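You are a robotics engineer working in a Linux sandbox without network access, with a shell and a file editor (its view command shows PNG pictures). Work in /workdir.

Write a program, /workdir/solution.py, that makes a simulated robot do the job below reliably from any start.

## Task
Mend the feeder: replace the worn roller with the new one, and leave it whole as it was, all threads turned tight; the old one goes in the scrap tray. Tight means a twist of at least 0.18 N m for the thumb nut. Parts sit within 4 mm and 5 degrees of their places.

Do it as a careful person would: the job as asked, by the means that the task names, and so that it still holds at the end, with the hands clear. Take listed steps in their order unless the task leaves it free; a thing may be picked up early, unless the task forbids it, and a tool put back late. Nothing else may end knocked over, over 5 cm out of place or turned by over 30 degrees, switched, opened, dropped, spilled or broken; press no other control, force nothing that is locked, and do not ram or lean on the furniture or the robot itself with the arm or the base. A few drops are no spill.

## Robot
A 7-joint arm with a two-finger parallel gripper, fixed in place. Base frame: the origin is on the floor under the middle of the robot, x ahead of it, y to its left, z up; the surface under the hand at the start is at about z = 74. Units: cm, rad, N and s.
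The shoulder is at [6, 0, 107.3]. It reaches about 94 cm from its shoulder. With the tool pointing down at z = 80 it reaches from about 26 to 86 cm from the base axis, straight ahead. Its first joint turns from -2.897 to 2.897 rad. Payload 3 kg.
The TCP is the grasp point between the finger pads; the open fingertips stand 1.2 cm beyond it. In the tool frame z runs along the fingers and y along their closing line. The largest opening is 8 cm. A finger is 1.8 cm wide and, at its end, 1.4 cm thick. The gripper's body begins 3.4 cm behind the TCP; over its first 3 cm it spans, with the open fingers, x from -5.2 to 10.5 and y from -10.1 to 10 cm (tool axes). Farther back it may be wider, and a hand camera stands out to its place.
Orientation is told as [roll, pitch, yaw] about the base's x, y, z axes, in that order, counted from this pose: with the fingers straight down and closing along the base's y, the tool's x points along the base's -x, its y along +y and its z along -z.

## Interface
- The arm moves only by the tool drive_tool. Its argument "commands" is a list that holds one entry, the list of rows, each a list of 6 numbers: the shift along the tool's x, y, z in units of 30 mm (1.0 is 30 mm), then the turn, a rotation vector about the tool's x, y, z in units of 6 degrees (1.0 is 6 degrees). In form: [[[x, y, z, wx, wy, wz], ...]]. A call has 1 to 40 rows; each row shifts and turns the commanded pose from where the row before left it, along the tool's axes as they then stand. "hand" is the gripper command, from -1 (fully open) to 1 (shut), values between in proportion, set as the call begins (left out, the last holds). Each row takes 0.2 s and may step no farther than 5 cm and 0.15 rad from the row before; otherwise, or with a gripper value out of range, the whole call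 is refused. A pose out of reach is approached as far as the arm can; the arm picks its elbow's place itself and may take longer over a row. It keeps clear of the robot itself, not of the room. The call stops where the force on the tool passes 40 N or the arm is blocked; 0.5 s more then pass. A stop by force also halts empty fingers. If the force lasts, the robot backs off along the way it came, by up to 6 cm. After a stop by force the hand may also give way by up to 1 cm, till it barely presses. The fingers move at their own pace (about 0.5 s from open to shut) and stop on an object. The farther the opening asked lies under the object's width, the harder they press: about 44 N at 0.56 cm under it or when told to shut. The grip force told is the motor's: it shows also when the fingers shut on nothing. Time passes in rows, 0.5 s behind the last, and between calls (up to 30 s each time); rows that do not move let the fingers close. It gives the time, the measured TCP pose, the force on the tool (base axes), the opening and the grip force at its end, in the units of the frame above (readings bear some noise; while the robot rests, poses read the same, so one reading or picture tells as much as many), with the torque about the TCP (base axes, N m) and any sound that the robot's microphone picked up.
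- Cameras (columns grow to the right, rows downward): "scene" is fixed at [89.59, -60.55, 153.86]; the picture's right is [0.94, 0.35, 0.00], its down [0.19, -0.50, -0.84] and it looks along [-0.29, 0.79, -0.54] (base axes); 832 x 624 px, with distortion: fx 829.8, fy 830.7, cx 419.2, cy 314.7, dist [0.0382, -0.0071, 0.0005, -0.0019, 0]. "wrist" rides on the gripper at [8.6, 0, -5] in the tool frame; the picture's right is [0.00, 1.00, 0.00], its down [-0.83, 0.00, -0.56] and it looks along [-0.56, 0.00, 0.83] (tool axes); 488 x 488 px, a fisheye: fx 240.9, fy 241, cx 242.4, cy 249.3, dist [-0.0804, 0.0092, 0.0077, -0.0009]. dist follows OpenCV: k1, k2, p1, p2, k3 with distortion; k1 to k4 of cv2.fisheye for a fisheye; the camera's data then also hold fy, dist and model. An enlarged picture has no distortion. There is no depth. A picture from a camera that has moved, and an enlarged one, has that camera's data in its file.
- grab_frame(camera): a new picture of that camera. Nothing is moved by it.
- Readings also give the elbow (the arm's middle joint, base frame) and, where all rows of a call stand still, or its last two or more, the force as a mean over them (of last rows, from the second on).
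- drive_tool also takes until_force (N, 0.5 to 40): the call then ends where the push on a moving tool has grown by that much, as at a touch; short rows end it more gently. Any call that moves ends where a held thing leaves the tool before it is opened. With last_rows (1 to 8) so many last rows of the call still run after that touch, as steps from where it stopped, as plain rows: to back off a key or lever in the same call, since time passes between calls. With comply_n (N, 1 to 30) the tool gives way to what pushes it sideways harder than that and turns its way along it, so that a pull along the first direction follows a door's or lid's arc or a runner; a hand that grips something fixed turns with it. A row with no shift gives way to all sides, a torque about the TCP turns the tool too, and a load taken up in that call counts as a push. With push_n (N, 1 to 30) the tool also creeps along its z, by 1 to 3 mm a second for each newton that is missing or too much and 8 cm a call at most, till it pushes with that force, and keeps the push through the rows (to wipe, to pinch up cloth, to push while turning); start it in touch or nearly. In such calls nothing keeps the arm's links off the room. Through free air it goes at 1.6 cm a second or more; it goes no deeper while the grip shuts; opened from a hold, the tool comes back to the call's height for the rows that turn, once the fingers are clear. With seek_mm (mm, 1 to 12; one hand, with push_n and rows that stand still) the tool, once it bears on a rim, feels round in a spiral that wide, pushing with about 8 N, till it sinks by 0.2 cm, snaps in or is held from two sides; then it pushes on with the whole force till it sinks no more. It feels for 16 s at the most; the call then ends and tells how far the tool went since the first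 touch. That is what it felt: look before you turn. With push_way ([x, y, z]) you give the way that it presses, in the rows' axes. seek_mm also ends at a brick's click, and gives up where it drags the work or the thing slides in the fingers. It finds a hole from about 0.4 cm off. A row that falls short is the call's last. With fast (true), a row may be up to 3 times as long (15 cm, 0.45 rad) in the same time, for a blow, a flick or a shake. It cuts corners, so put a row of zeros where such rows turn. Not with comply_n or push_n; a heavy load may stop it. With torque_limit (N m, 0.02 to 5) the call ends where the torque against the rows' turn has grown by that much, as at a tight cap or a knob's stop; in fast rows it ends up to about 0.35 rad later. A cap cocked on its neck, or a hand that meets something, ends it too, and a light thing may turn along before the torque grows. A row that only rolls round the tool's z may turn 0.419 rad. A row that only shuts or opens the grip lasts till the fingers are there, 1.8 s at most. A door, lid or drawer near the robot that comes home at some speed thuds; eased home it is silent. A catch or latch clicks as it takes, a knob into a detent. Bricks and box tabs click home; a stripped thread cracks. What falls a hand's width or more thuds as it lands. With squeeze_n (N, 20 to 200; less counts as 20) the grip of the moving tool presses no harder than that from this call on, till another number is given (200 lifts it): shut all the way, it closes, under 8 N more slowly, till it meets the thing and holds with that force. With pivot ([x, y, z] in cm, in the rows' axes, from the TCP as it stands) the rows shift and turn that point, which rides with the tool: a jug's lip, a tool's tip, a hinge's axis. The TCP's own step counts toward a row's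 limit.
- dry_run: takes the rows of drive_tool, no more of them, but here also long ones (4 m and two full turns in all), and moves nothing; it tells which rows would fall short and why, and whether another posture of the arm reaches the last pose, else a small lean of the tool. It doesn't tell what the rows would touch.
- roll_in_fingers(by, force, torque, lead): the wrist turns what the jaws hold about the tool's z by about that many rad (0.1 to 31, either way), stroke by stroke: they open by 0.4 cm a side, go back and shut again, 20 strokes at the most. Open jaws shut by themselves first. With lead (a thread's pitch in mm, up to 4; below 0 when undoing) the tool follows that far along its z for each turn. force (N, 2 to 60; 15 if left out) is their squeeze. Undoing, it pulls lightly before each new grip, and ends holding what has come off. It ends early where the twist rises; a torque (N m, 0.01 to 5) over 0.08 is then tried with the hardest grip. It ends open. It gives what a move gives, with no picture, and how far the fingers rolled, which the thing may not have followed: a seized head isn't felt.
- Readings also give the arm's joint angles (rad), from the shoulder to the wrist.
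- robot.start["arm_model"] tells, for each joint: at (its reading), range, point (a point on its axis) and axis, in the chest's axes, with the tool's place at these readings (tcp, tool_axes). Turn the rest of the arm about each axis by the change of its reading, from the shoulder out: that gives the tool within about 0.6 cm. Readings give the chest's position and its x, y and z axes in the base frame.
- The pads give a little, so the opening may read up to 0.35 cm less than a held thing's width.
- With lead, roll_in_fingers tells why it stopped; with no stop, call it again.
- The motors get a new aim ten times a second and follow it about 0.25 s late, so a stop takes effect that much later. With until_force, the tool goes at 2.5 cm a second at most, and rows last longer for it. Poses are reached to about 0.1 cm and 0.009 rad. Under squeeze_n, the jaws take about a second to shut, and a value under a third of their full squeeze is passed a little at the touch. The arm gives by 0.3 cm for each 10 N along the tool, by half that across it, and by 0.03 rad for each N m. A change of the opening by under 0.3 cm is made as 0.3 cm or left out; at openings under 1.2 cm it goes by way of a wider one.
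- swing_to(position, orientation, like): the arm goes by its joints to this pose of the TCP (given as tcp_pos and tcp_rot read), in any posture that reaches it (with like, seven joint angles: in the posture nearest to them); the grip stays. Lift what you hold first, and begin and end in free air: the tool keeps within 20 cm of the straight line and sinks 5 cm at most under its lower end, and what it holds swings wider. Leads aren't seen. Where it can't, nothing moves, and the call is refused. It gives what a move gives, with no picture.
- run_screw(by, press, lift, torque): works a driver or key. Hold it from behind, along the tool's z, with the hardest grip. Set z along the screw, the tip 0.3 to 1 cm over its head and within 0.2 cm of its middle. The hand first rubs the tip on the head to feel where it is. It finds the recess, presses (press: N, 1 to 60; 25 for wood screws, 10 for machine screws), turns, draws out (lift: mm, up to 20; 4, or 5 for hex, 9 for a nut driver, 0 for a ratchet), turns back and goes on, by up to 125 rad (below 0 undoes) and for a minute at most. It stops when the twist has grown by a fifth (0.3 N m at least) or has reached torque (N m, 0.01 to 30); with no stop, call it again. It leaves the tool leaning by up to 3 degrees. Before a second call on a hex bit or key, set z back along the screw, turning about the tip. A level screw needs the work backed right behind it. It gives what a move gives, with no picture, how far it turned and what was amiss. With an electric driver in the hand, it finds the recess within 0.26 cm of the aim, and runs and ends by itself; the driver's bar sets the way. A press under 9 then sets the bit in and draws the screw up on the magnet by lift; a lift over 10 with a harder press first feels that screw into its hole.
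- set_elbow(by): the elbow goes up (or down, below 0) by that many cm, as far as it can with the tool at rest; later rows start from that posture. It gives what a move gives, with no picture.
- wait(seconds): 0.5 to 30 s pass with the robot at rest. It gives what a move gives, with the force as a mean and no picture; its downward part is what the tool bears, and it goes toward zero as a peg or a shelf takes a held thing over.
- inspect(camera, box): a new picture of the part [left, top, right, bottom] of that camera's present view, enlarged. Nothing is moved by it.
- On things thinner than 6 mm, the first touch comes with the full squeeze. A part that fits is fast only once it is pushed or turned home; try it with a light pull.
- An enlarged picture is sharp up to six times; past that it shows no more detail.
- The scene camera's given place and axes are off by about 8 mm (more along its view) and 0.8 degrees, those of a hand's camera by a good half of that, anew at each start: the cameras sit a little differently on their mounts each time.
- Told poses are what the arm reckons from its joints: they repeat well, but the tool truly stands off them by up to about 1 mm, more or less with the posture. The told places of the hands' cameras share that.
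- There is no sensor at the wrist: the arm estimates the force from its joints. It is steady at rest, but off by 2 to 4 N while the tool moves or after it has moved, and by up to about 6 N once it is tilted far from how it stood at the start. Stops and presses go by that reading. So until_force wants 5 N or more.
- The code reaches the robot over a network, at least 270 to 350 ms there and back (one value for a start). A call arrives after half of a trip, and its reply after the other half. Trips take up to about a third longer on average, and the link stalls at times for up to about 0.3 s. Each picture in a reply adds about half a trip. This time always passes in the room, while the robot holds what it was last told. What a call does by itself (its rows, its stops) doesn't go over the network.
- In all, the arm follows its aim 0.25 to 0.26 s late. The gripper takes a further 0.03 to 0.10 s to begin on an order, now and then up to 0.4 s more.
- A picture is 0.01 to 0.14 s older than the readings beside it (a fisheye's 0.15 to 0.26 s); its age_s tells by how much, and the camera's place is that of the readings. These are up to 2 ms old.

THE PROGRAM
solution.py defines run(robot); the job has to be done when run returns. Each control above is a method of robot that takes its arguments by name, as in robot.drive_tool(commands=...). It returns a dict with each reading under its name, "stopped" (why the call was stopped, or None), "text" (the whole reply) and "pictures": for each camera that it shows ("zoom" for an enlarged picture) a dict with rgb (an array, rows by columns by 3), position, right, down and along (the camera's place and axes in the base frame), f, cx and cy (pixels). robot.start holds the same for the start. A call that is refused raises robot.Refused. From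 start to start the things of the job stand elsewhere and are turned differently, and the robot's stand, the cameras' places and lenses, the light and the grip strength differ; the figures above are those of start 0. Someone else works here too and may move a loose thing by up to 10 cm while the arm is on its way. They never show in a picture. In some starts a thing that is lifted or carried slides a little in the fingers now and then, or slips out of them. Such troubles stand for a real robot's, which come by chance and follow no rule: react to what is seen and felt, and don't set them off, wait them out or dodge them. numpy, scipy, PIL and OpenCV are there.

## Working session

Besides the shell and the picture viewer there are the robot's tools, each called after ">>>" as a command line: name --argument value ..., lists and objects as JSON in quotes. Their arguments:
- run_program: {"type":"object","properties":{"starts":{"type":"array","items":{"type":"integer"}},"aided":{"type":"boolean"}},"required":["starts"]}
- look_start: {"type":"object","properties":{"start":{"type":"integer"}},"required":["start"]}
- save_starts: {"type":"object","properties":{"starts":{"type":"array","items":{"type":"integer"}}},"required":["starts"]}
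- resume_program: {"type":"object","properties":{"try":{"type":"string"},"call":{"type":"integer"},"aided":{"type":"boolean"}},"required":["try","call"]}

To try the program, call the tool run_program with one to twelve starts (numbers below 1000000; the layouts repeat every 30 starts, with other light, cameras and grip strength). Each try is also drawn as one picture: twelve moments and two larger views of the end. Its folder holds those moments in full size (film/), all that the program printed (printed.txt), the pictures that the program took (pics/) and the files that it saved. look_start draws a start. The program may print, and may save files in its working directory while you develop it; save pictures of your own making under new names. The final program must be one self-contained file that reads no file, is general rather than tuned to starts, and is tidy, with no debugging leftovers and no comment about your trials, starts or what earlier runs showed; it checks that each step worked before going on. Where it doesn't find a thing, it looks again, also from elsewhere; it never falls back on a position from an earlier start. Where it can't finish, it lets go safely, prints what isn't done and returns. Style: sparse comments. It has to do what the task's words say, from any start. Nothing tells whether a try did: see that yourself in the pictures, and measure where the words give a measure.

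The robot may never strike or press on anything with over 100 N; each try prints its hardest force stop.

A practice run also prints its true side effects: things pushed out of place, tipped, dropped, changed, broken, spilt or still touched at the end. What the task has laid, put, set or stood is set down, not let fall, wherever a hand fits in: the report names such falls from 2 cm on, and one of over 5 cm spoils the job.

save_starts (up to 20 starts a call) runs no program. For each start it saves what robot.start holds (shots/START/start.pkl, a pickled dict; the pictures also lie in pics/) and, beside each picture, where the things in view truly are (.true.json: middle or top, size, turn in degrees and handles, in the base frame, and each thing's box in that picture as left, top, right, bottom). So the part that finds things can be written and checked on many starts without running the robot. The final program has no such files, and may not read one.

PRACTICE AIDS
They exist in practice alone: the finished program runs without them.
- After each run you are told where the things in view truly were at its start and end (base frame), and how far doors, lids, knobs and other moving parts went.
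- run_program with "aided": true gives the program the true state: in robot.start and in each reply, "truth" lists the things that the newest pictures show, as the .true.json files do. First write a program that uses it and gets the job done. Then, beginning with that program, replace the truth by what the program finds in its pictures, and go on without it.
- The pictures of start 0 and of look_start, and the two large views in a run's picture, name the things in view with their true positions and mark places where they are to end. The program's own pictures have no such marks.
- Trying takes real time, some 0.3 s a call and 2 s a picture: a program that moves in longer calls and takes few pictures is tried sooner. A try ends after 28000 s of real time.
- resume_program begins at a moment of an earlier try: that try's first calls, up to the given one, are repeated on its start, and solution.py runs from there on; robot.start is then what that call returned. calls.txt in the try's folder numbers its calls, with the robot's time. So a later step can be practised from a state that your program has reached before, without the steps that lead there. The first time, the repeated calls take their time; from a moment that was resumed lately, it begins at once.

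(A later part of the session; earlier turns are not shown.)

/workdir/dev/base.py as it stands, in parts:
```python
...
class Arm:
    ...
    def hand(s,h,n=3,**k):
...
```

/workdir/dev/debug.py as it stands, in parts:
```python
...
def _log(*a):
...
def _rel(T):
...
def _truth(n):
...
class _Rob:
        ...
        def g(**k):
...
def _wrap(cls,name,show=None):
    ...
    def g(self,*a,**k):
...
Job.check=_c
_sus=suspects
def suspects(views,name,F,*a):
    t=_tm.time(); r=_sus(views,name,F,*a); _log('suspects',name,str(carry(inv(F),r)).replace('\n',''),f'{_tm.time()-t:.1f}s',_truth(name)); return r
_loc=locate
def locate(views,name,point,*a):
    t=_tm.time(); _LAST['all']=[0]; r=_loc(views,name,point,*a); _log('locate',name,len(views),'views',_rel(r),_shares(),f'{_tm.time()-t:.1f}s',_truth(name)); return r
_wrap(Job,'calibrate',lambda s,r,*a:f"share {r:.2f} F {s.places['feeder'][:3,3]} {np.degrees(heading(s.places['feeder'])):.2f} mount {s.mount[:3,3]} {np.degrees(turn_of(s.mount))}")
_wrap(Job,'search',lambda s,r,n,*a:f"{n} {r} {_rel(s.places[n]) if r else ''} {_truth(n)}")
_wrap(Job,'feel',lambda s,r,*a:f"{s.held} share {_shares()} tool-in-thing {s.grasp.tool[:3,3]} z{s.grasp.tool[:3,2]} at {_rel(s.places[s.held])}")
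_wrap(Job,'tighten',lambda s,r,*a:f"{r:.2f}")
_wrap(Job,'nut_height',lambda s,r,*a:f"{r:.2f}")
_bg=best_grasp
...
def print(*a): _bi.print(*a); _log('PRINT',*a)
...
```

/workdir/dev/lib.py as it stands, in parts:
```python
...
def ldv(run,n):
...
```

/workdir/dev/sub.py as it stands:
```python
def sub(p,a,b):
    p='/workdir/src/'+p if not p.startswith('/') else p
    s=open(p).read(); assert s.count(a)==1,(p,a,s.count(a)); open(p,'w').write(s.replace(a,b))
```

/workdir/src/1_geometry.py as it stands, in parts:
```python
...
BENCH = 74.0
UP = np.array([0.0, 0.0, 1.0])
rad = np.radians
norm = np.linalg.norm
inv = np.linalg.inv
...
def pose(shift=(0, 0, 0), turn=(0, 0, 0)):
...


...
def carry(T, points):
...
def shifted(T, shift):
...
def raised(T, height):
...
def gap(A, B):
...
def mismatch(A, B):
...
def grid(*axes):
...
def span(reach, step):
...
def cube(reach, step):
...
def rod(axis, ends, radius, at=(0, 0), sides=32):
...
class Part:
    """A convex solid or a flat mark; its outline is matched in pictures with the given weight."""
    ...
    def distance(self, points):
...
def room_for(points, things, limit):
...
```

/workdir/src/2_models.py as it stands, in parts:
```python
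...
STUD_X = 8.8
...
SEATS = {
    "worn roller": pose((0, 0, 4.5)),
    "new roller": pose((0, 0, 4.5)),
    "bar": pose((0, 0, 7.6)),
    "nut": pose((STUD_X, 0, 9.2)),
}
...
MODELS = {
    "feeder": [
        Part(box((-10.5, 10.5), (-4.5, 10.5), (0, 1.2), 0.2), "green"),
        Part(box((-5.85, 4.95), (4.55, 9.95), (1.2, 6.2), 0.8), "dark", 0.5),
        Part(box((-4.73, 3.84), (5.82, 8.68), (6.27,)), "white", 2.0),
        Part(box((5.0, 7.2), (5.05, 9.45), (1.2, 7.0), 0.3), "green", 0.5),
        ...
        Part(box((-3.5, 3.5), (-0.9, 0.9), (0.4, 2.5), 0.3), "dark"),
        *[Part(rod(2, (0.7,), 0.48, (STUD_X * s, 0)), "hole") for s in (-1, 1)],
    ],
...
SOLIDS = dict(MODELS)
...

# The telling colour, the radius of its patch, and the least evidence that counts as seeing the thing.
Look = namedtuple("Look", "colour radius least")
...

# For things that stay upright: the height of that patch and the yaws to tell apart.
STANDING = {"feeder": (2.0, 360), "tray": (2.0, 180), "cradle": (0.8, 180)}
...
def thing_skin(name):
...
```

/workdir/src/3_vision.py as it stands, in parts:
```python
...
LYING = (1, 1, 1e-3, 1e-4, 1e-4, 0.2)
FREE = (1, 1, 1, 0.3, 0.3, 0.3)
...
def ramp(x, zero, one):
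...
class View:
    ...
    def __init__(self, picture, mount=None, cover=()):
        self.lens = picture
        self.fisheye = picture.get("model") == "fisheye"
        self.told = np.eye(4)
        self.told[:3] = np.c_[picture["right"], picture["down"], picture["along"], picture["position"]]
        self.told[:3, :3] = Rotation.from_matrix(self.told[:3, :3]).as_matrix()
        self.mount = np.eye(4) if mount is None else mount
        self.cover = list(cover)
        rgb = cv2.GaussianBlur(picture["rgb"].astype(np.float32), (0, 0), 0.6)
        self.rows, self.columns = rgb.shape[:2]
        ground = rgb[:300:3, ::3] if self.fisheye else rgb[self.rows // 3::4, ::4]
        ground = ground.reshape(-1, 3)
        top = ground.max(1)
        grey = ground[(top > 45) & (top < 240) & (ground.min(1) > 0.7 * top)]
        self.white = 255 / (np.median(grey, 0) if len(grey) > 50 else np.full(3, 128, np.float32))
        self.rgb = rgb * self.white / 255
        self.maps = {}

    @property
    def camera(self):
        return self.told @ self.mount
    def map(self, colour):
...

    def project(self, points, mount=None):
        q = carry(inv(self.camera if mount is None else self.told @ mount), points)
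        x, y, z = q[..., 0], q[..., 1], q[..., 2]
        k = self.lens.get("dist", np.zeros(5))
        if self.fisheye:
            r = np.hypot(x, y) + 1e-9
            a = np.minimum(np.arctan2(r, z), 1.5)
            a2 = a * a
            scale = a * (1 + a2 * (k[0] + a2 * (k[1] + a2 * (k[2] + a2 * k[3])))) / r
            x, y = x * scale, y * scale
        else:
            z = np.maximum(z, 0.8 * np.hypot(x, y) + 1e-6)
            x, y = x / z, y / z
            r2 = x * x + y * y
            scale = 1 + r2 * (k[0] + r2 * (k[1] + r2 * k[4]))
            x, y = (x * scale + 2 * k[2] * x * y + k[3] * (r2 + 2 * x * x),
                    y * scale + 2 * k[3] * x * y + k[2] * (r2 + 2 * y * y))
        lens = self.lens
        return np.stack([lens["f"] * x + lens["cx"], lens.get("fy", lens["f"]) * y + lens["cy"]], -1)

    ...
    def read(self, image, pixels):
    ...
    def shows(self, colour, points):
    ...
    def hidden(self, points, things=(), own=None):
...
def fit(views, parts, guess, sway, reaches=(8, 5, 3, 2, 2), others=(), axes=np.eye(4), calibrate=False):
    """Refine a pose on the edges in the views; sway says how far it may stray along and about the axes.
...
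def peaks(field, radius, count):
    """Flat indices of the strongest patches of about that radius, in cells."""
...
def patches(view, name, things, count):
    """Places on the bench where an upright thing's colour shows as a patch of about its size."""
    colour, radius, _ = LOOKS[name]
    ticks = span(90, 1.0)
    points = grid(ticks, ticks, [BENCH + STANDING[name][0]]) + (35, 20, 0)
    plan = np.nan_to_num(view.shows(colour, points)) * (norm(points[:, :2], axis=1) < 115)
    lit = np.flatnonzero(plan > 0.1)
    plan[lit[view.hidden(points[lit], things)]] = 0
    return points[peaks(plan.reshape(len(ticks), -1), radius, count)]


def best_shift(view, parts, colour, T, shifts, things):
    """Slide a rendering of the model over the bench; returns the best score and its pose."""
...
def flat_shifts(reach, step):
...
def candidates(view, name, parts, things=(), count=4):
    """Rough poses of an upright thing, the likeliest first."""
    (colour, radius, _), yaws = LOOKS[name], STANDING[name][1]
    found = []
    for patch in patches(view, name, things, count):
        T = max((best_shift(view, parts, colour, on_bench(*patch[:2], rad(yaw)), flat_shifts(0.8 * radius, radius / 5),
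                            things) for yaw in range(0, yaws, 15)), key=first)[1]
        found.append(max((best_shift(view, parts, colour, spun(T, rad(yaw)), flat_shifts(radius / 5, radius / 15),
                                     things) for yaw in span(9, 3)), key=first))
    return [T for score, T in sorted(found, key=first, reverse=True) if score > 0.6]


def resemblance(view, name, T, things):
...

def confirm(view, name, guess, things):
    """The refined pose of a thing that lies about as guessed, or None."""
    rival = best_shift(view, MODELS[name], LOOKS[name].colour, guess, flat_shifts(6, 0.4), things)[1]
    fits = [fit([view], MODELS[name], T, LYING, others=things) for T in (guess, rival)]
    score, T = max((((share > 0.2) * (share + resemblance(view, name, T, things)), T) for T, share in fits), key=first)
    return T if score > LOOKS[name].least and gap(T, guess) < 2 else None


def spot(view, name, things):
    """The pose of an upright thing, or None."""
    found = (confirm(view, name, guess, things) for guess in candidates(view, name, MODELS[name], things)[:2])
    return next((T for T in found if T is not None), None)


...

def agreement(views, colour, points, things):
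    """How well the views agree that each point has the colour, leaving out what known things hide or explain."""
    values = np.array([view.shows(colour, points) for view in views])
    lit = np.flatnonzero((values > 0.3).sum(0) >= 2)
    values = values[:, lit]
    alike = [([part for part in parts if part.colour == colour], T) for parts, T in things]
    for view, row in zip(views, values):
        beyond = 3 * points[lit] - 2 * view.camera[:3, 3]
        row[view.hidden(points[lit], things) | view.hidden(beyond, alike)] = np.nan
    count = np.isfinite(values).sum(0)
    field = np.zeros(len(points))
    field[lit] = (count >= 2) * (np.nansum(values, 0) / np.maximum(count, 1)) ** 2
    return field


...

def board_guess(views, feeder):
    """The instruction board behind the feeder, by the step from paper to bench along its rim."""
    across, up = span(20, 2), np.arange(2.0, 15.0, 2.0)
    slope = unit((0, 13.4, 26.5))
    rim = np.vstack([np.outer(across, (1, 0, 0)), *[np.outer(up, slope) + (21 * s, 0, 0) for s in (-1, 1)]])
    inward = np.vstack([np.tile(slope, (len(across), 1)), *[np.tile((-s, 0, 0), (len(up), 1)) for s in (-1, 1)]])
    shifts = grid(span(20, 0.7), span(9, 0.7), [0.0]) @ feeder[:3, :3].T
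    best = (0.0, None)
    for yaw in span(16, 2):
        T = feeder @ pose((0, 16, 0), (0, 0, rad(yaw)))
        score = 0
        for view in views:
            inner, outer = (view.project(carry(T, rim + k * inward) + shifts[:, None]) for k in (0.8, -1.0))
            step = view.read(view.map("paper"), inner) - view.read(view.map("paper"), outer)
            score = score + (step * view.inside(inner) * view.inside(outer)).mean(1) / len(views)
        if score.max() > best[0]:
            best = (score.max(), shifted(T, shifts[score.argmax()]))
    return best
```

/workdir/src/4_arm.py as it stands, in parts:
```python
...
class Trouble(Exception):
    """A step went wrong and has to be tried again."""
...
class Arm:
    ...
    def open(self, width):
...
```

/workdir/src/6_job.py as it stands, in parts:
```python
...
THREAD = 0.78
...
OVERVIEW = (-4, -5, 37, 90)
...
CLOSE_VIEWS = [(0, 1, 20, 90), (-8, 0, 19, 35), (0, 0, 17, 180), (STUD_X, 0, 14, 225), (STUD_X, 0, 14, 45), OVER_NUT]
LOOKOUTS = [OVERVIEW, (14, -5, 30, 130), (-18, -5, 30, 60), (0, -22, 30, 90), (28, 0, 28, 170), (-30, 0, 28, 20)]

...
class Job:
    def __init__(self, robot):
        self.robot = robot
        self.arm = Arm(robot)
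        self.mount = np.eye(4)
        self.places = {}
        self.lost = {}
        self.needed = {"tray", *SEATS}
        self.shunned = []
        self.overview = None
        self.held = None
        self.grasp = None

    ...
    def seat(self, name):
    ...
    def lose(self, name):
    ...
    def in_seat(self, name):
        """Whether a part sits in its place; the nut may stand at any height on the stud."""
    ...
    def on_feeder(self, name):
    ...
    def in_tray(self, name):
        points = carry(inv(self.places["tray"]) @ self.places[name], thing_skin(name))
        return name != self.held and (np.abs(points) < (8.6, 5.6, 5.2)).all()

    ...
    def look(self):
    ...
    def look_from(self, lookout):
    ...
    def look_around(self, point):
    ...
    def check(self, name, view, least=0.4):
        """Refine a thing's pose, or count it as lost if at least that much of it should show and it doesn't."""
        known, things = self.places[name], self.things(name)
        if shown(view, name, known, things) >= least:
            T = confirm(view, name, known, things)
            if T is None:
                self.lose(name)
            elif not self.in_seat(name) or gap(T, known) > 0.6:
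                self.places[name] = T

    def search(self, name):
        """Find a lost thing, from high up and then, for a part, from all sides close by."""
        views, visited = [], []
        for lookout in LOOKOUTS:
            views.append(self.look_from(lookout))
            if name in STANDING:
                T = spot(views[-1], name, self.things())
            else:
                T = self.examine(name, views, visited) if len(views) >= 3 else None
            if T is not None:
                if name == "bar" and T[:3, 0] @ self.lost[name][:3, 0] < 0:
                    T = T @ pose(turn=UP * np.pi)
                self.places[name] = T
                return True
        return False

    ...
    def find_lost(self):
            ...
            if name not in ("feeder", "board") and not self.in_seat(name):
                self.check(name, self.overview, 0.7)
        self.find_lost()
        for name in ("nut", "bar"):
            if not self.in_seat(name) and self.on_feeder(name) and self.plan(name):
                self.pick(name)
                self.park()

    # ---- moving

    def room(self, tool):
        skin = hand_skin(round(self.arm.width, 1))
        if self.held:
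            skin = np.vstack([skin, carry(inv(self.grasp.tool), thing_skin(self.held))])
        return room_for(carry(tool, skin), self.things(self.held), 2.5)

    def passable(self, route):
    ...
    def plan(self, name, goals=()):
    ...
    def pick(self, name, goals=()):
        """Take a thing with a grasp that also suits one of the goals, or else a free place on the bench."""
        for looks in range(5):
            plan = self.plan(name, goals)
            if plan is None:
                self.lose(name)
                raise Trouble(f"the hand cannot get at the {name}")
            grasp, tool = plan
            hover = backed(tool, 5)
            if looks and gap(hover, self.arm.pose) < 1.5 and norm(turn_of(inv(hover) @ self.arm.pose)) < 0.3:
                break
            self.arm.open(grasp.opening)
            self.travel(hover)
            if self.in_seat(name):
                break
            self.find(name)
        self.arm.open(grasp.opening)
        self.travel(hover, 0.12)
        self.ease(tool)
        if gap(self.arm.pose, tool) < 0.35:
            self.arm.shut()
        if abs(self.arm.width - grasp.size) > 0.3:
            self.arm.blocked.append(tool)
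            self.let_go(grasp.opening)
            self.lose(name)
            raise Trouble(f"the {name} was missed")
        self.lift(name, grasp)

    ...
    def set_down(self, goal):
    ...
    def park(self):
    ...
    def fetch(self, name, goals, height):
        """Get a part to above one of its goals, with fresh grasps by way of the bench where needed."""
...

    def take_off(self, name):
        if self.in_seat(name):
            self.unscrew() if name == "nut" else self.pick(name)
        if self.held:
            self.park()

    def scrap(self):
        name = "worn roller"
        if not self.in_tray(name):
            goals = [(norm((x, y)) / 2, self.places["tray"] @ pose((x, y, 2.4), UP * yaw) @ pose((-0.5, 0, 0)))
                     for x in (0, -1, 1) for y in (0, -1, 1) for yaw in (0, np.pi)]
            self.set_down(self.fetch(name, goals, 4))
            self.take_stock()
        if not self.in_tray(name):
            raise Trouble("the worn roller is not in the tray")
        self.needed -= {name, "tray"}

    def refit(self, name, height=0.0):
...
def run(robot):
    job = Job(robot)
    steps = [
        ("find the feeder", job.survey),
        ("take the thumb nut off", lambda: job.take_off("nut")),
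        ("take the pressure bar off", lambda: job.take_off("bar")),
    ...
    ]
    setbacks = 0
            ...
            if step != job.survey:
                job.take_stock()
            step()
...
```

View /workdir/dev/m.png

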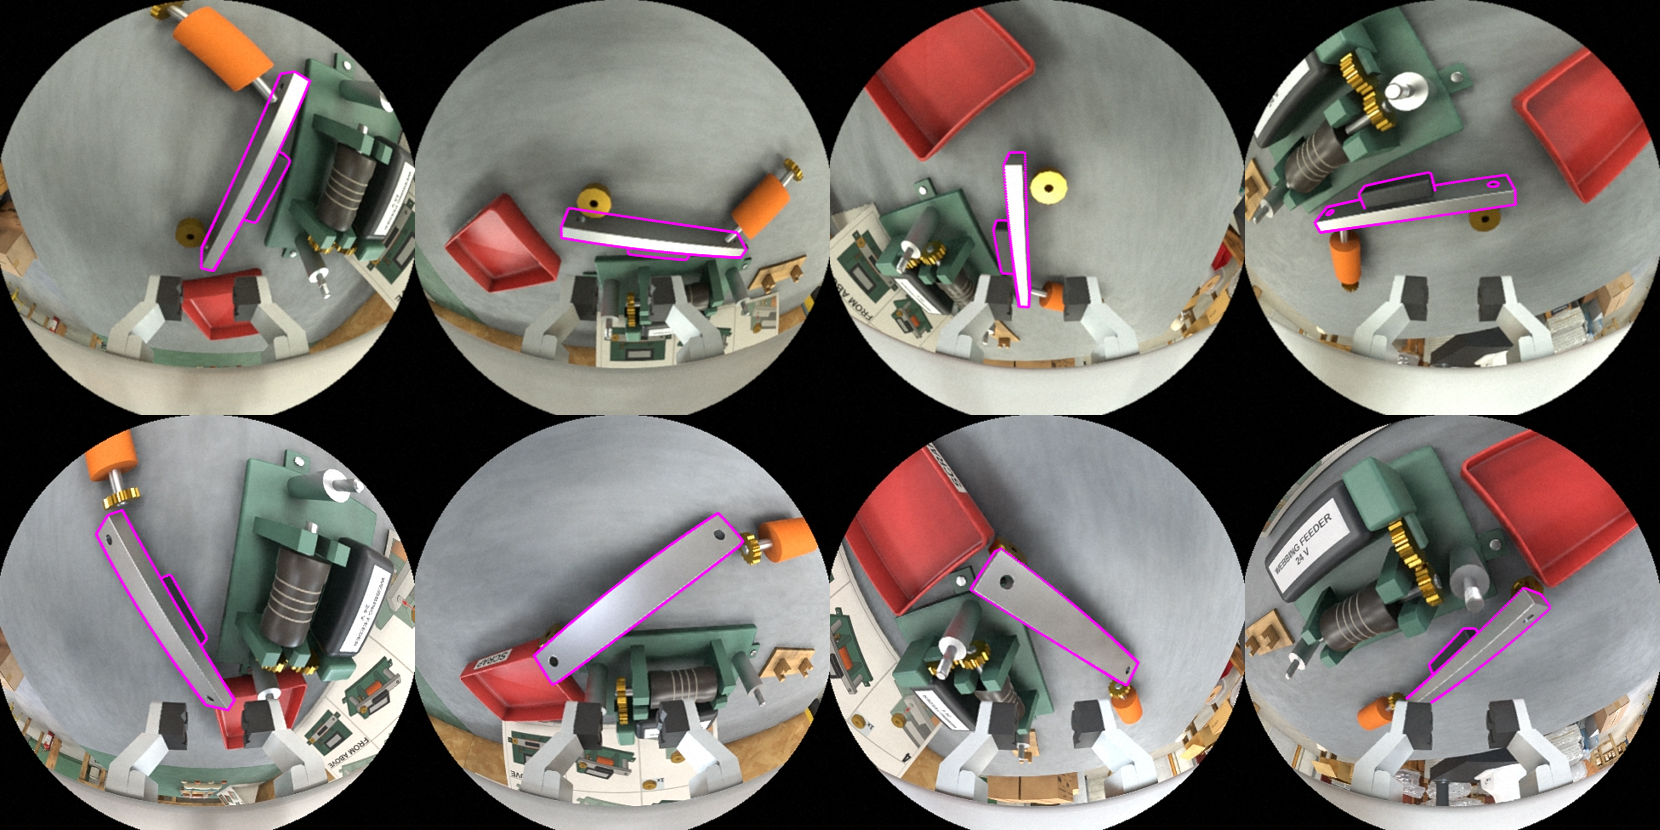

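```bash
cd /workdir && python3 - <<'E'
exec(open('/workdir/dev/sub.py').read())
def cut(p,a,b,new):
    p='/workdir/src/'+p; s=open(p).read(); i=s.index(a); j=s.index(b,i); open(p,'w').write(s[:i]+new+s[j:])
sub('2_models.py','''*[Part(rod(2, (0.7,), 0.48, (STUD_X * s, 0)), "hole") for s in (-1, 1)],''','''*[Part(rod(2, (z,), 0.48, (STUD_X * s, 0)), "hole") for s in (-1, 1) for z in (-0.7, 0.7)],''')
cut('2_models.py','# The telling colour','# For things that stay','''# The telling colour, the radius of its patch, its weight against the outline, and the least evidence for a sighting.
Look = namedtuple("Look", "colour radius weight least")
LOOKS = {
    "feeder": Look("green", 9.0, 0.5, 0.5),
    "tray": Look("red", 8.0, 0.5, 0.6),
    "cradle": Look("wood", 5.0, 0.5, 0.6),
    "new roller": Look("orange", 2.4, 0.5, 0.55),
    "worn roller": Look("dark", 2.4, 0.5, 0.35),
    "bar": Look("dark", 2.0, 0.2, 0.46),
    "nut": Look("brass", 1.4, 0.5, 0.48),
}

''')
sub('3_vision.py','''    colour, radius, _ = LOOKS[name]
    ticks = span(90, 1.0)''','''    colour, radius = LOOKS[name][:2]
    ticks = span(90, 1.0)''')
sub('3_vision.py','(colour, radius, _), yaws = LOOKS[name], STANDING[name][1]','(colour, radius), yaws = LOOKS[name][:2], STANDING[name][1]')
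sub('3_vision.py','''        self.maps = {}

''','''        self.maps = {}
        self.ghosts = []

''')
sub('3_vision.py','''        k = self.lens.get("dist", np.zeros(5))
        if self.fisheye:
            r = np.hypot(x, y) + 1e-9
            a = np.minimum(np.arctan2(r, z), 1.5)
            a2 = a * a
            scale = a * (1 + a2 * (k[0] + a2 * (k[1] + a2 * (k[2] + a2 * k[3])))) / r
            x, y = x * scale, y * scale
        else:
''','''        if self.fisheye:
            r = np.hypot(x, y) + 1e-9
            scale = self.bent(np.minimum(np.arctan2(r, z), 1.5)) / r
            x, y = x * scale, y * scale
        else:
            k = self.lens.get("dist", np.zeros(5))
''')
sub('3_vision.py','''    def project(self, points, mount=None):''','''    def bent(self, a):
        k, a2 = self.lens["dist"], a * a
        return a * (1 + a2 * (k[0] + a2 * (k[1] + a2 * (k[2] + a2 * k[3]))))

    def compare(self, earlier, ghosts):
        """Map what differs from an earlier picture from the same place; ghosts account for some of it."""
        lens, angles = self.lens, np.linspace(0, 1.5, 200)
        pixels = grid(np.arange(self.rows), np.arange(self.columns))[:, ::-1]
        flat = (pixels - (lens["cx"], lens["cy"])) / (lens["f"], lens["fy"])
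        r = norm(flat, axis=1, keepdims=True) + 1e-9
        a = np.interp(r, self.bent(angles), angles)
        points = carry(self.camera, 38 * np.c_[flat / r * np.sin(a), np.cos(a)])
        old = earlier.read(earlier.rgb, earlier.project(points).reshape(self.rows, self.columns, 2))
        change = np.maximum(self.rgb - cv2.dilate(old, None), cv2.erode(old, None) - self.rgb).max(2)
        self.maps["change"] = ramp(change / (0.3 + old.mean(2)), 0.05, 0.22)
        self.ghosts = ghosts

    def project(self, points, mount=None):''')
cut('3_vision.py','def confirm(','def spot(','''def evidence(views, name, T, share, things):
    """How sure a fit is, by the share of its outline that was found and by the colours within and around it."""
    alike = [resemblance(view, name, T, things) for view in views]
    weight = LOOKS[name].weight
    return (share > 0.2) * ((1 - weight) * share + weight * np.mean(sorted(alike)[-3:]))


def confirm(view, name, guess, things):
    """The refined pose of a thing that lies about as guessed, or None."""
    rival = best_shift(view, MODELS[name], LOOKS[name].colour, guess, flat_shifts(6, 0.4), things)[1]
    fits = [fit([view], MODELS[name], T, LYING, others=things) for T in (guess, rival)]
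    score, T = max(((evidence([view], name, T, share, things), T) for T, share in fits), key=first)
    return T if score > LOOKS[name].least and gap(T, guess) < 2 else None


''')
cut('3_vision.py','def agreement(','def board_guess(','''def agreement(views, cue, points, things):
    """How well the views agree on the cue at each point, leaving out what known things hide or explain."""
    values = np.array([view.shows(cue, points) for view in views])
    lit = np.flatnonzero((values > 0.3).sum(0) >= 2)
    values = values[:, lit]
    alike = [([part for part in parts if part.colour == cue], T) for parts, T in things]
    for view, row in zip(views, values):
        beyond = 3 * points[lit] - 2 * view.camera[:3, 3]
        explained = view.hidden(beyond, view.ghosts if cue == "change" else alike)
        row[view.hidden(points[lit], things) | explained] = np.nan
    count = np.isfinite(values).sum(0)
    field = np.zeros(len(points))
    field[lit] = (count >= 2) * (np.nansum(values, 0) / (count + 0.2)) ** 2
    return field


def suspects(views, name, cue, feeder, things):
    """The middles of patches on and around the feeder where a part may lie."""
    ticks = [span(50, 0.7), span(40, 0.7) - 5, np.arange(-3.0, 14.0, 0.7)]
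    points = carry(feeder, grid(*ticks))
    field = np.zeros(len(points))
    near = (points[:, 2] > BENCH) & (norm(points[:, :2], axis=1) < 105)
    field[near] = agreement(views, cue, points[near], things)
    volume = field.reshape([len(t) for t in ticks])
    smooth = ndimage.gaussian_filter(volume, 1.0)
    found = []
    for peak in peaks(volume, LOOKS[name].radius / 0.7, 6):
        labels = ndimage.label(smooth > 0.4 * smooth.flat[peak])[0].ravel()
        patch = (labels == labels[peak]) & (norm(points - points[peak], axis=1) < np.ptp(thing_skin(name)[:, 0]))
        middle = np.average(points[patch], 0, field[patch] + 1e-6)
        if all(norm(middle - other) > 3 for other in found):
            found.append(middle)
    return found[:3]


def attitudes(views, name, cue, point, things, count=4):
    """Poses near the point at which the part's body fills the shape that the views agree on."""
    body, spacing, step = MODELS[name][0], LOOKS[name].radius / 3, 0.3
    probes = cube(12, spacing)
    depth = body.distance(probes + body.middle)
    inner, outer = depth < 0, abs(depth - 0.8) < spacing / 2
    weights = inner / inner.sum() - 0.5 * outer / outer.sum()
    probes, weights = probes[inner | outer], weights[inner | outer]
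    shifts = cube(1.8, step)
    reach = norm(probes, axis=1).max() + 2.4
    points = point + cube(reach, step)
    field = agreement(views, cue, points, things) - (points[:, 2] < BENCH - 0.2)
    strides = len(span(reach, step)) ** np.array([2, 1, 0])
    centres = len(points) // 2 + np.rint(shifts / step).astype(int) @ strides
    axis = 2 if name == "nut" else 0
    found = []
    for rise in rad(np.arange(0, 91, 10)):
        for yaw in np.linspace(0, 2 * np.pi, int(36 * np.cos(rise)) + 1, endpoint=False):
            turn = pose(turn=UP * yaw) @ pose(turn=(0, np.pi / 2 - rise if axis else -rise, 0))
            scores = field[centres[:, None] + np.rint(carry(turn, probes) / step).astype(int) @ strides] @ weights
            found.append((scores.max(), shifted(turn, point + shifts[scores.argmax()]) @ pose(-body.middle)))
    kept = []
    for _, T in sorted(found, key=first, reverse=True):
        if len(kept) < count and all(abs(T[:3, axis] @ other[:3, axis]) < 0.95 for other in kept):
            kept.append(T)
    return [twin for T in kept for twin in twins(name, T)]


def twins(name, T):
    """The poses in which the part's body fills about the same space."""
    turns = {"bar": [(roll, 0, 0) for roll in rad(np.arange(0, 360, 30))], "nut": [(0, 0, 0), (np.pi, 0, 0)]}
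    middle = MODELS[name][0].middle
    return [T @ pose(middle, turn) @ pose(-middle) for turn in turns.get(name, [(0, 0, 0), np.pi * UP])]


def locate(views, name, guesses, things):
    """The pose of a part that lies in any way near one of the guesses, or None."""

    def judge(guess):
        T, share = fit(views, MODELS[name], guess, FREE, (12, 8, 5, 3, 2, 2), things)
        afloat = abs(room_for(carry(T, thing_skin(name)), things, 1.0))
        return evidence(views, name, T, share, things) - 0.1 * ramp(afloat, 0.15, 1.0), T

    best = max(map(judge, guesses), key=first)
    for _ in range(4):
        score, T = best
        nudged = [T @ pose(s * shift) for shift in np.diag([1.2, 0.6, 0.6]) for s in (-1, 1)]
        best = max(best, *map(judge, twins(name, T) + nudged), key=first)
        if best[0] < score + 0.02:
            break
    return best[1] if best[0] > LOOKS[name].least + 0.05 else None


''')
cut('6_job.py','    def search(self, name):','    # ---- moving','''    def search(self, name, tour):
        """The pose of a lost thing, or None. A dark part is told by what has changed since it was last seen."""
        if name in STANDING:
            return next((T for T in (spot(view, name, self.things()) for view in tour) if T is not None), None)
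        cue, known = LOOKS[name].colour, []
        if name in self.earlier:
            old_tour, old = self.earlier[name]
            known = [old[name], self.lost[name], raised(self.seat(name), THREAD * (name == "nut"))]
        if known and cue == "dark":
            cue = "change"
            moved = [key for key in old if key not in self.places or mismatch(old[key], self.places[key]) > 0.7]
            ghosts = [(SOLIDS[key], places[key]) for places in (old, self.places) for key in moved if key in places]
            for view, old_view in zip(tour, old_tour):
                view.compare(old_view, ghosts)
        things = self.things()
        for point in suspects(tour, name, cue, self.places["feeder"], things) + [T[:3, 3] for T in known[:2]]:
            close = self.look_around(point)
            guesses = attitudes(tour if cue == "change" else close, name, cue, point, things)
            if cue == "change":
                guesses = [fit(tour, MODELS[name], T, FREE, (10, 6, 3), things)[0] for T in guesses]
            T = locate(close, name, guesses + [T for T in known if norm(T[:3, 3] - point) < 5], things)
            if T is not None:
                return T @ pose(turn=UP * np.pi) if name == "bar" and T[:3, 0] @ known[0][:3, 0] < 0 else T
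        return None

    def take_stock(self):
        """Look over the bench from all sides and find what has moved."""
        self.arm.open(8.0)
        tour = [self.look_from(lookout) for lookout in LOOKOUTS]
        self.overview = tour[0]
        for name in list(self.places):
            if name not in ("feeder", "board") and not self.in_seat(name):
                self.check(name, self.overview, 0.7)
        for name in [name for name in LOOKS if name in self.lost]:
            T = self.search(name, tour)
            if T is not None:
                self.places[name] = T
                del self.lost[name]
        self.earlier.update(dict.fromkeys(self.places, (tour, dict(self.places))))

    def need(self, *names):
        for name in names:
            if name not in self.places:
                raise Trouble(f"the {name} was not found")

    def find(self, name):
        """Make sure of a thing that should lie before the hand."""
        if name in self.places:
            self.check(name, self.look())
        if name in self.lost:
            self.take_stock()
        self.need(name)

''')
sub('6_job.py','''        self.needed = {"tray", *SEATS}
''','''        self.earlier = {}
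''')
sub('6_job.py','''        self.needed -= {name, "tray"}
''','')
sub('6_job.py','''            self.lose(name)
        else:
            self.check(name, self.look())
        self.find_lost()
''','''            self.lose(name)
        self.find(name)
''')
sub('6_job.py','''LOOKOUTS = [OVERVIEW, (14, -5, 30, 130), (-18, -5, 30, 60), (0, -22, 30, 90), (28, 0, 28, 170), (-30, 0, 28, 20)]''','''LOOKOUTS = [OVERVIEW, (-18, -5, 28, 40), (0, -20, 26, 90), (16, -5, 28, 150), (0, -8, 26, 225)]''')
sub('6_job.py','''    def take_off(self, name):
''','''    def prepare(self):
        """Take stock, and clear the feeder of what has fallen on it."""
        if not self.held:
            self.take_stock()
            for name in ("bar", "nut"):
                if name in self.places and not self.in_seat(name) and self.on_feeder(name) and self.plan(name):
                    self.pick(name)
                    self.park()

    def take_off(self, name):
        self.need(name)
''')
sub('6_job.py','''        if not self.in_tray(name):
            goals''','''        self.need(name, "tray")
        if not self.in_tray(name):
            goals''')
sub('6_job.py','''            self.set_down(self.fetch(name, goals, 4))
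            self.take_stock()
''','''            self.set_down(self.fetch(name, goals, 4))
''')
sub('6_job.py','''        if self.in_seat(name):
            return
        depth''','''        self.need(name)
        if self.in_seat(name):
            return
        depth''')
sub('6_job.py','job.take_stock()','job.prepare()')
sub('6_job.py','''        return name != self.held and (np.abs(points)''','''        return name != self.held and (np.abs(points)''')
s=open('/workdir/dev/debug.py').read()
a=s.index("_sus=suspects"); b=s.index("_wrap(Job,'calibrate'")
s=s[:a]+'''_sus=suspects
def suspects(views,name,cue,F,*a):
    t=_tm.time(); r=_sus(views,name,cue,F,*a); _log('suspects',name,str(carry(inv(F),r) if r else r).replace('\\n',''),f'{_tm.time()-t:.1f}s',_truth(name)); return r
_ev=evidence
def evidence(*a):
    r=_ev(*a); _LAST.setdefault('ev',[]).append(round(float(r),2)); return r
_loc=locate
def locate(views,name,*a):
    t=_tm.time(); _LAST['ev']=[]; r=_loc(views,name,*a); _log('locate',name,f'#{_N[0]}',_rel(r),'ev',max(_LAST['ev']),'of',len(_LAST['ev']),f'{_tm.time()-t:.1f}s',_truth(name)); return r
'''+s[b:]
s=s.replace('''lambda s,r,n,*a:f"{n} {r} {_rel(s.places[n]) if r else ''} {_truth(n)}")''','''lambda s,r,n,*a:f"{n} {_rel(r)} {_truth(n)}")''')
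open('/workdir/dev/debug.py','w').write(s)
E
cat > dev/t6.py <<'E'
exec(open('/workdir/dev/lib.py').read())
for run,name,close,tour,old in (('027_start4','bar',(106,108,110,112),(82,86,88),(17,25,27)),('027_start2','bar',(124,126,128,130),(100,104,106),(68,72,74)),('027_start5','bar',(251,253,255,257),(227,231,233),(172,176,178)),('027_start22','worn roller',(),(166,170,172),(135,137,139))):
    vs=[ldv(run,n) for n in close]; ts=[ldv(run,n) for n in tour]; os_=[ldv(run,n) for n in old]; F=ts[0].places['feeder']; th=ts[-1].things(name)
    o=os_[-1].places; now=ts[-1].places
    if name not in o: o[name]=F@SEATS[name]
    moved=[k for k in o if k not in now or mismatch(o[k],now[k])>0.7]
    gh=[(SOLIDS[k],p[k]) for p in (o,now) for k in moved if k in p]
    for a,b in zip(ts,os_): a.compare(b,gh+b.cover)
    t=time.time(); S=suspects(ts,name,'change',F,th); print(run,moved,carry(inv(F),S).round(1).tolist(),round(time.time()-t,1))
    t=time.time(); G=attitudes(ts,name,'change',S[0],th); print([(inv(F)@g)[:3,[3,0]].T.round(2).tolist() for g in G[::len(G)//4]],round(time.time()-t,1))
    G=[fit(ts,MODELS[name],T,FREE,(10,6,3),th) for T in G]; print(np.round([g[1] for g in G],2))
    T=locate(vs or ts,name,[g[0] for g in G],th); print((inv(F)@T)[:3].T.round(2).tolist(),fit(vs or ts,MODELS[name],T,FREE,others=th)[1],round(time.time()-t,1))
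E
python3 dev/t6.py
```

```text
027_start4 ['nut', 'bar'] [[-3.2, -11.0, 3.8]] 0.6
[[[-4.69, -12.09, 2.31], [0.7, 0.7, 0.17]], [[-4.27, -11.67, 2.01], [-0.7, -0.7, 0.17]], [[-2.57, -9.12, 2.31], [-0.95, 0.26, 0.17]], [[-5.33, -11.45, 2.31], [0.42, 0.89, 0.17]]] 17.1
[0.14 0.19 0.15 0.16 0.17 0.19 0.16 0.17 0.18 0.18 0.18 0.17 0.18 0.21 0.2  0.18 0.17 0.21 0.19 0.21 0.21 0.16 0.17 0.2  0.29 0.21 0.2  0.33 0.38 0.22 0.19 0.22 0.35 0.36 0.39 0.21 0.14 0.14 0.14
 0.11 0.11 0.1  0.13 0.11 0.1  0.16 0.14 0.11]Traceback (most recent call last):
  File "/workdir/dev/t6.py", line 12, in <module>
    T=locate(vs or ts,name,[g[0] for g in G],th); print((inv(F)@T)[:3].T.round(2).tolist(),fit(vs or ts,MODELS[name],T,FREE,others=th)[1],round(time.time()-t,1))
                                                         ~~~~~~^~
ValueError: matmul: Input operand 1 does not have enough dimensions (has 0, gufunc core with signature (n?,k),(k,m?)->(n?,m?) requires 1)
```

```bash
cd /workdir && python3 - <<'E'
exec(open('/workdir/dev/sub.py').read())
sub('3_vision.py','shifts = cube(1.8, step)','shifts = cube(1.8, step if name == "nut" else 2 * step)')
s=open('/workdir/dev/t6.py').read()
s=s.replace("    if name not in o:","    if run=='027_start4': o=ldv(run,38).places; now=ldv(run,116).places; now.pop(name,0); th=[(SOLIDS[k],T) for k,T in now.items()]\n    if run=='027_start5': o=ldv(run,218).places; o.update({k:T for k,T in ldv(run,178).places.items()}); o['new roller']=ldv(run,163).places['new roller']\n    if name not in o:")
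s=s.replace("; print(np.round([g[1] for g in G],2))","; print(np.sort(np.round([g[1] for g in G],2))[-5:],round(time.time()-t,1))")
open('/workdir/dev/t6.py','w').write(s)
E
python3 dev/t6.py
```

```text
027_start4 ['nut', 'bar', 'new roller'] [[-1.7, -9.6, 4.0]] 0.6
[[[-0.85, -9.63, 2.16], [-0.95, 0.26, 0.17]], [[0.42, -9.21, 2.16], [0.89, -0.42, 0.17]], [[-0.0, -10.48, 5.16], [-0.76, 0.09, 0.64]], [[-1.28, -10.06, 2.16], [0.98, -0.09, 0.17]]] 13.7
[0.4  0.42 0.42 0.43 0.44] 17.6Traceback (most recent call last):
  File "/workdir/dev/t6.py", line 14, in <module>
    T=locate(vs or ts,name,[g[0] for g in G],th); print((inv(F)@T)[:3].T.round(2).tolist(),fit(vs or ts,MODELS[name],T,FREE,others=th)[1],round(time.time()-t,1))
                                                         ~~~~~~^~
ValueError: matmul: Input operand 1 does not have enough dimensions (has 0, gufunc core with signature (n?,k),(k,m?)->(n?,m?) requires 1)
```

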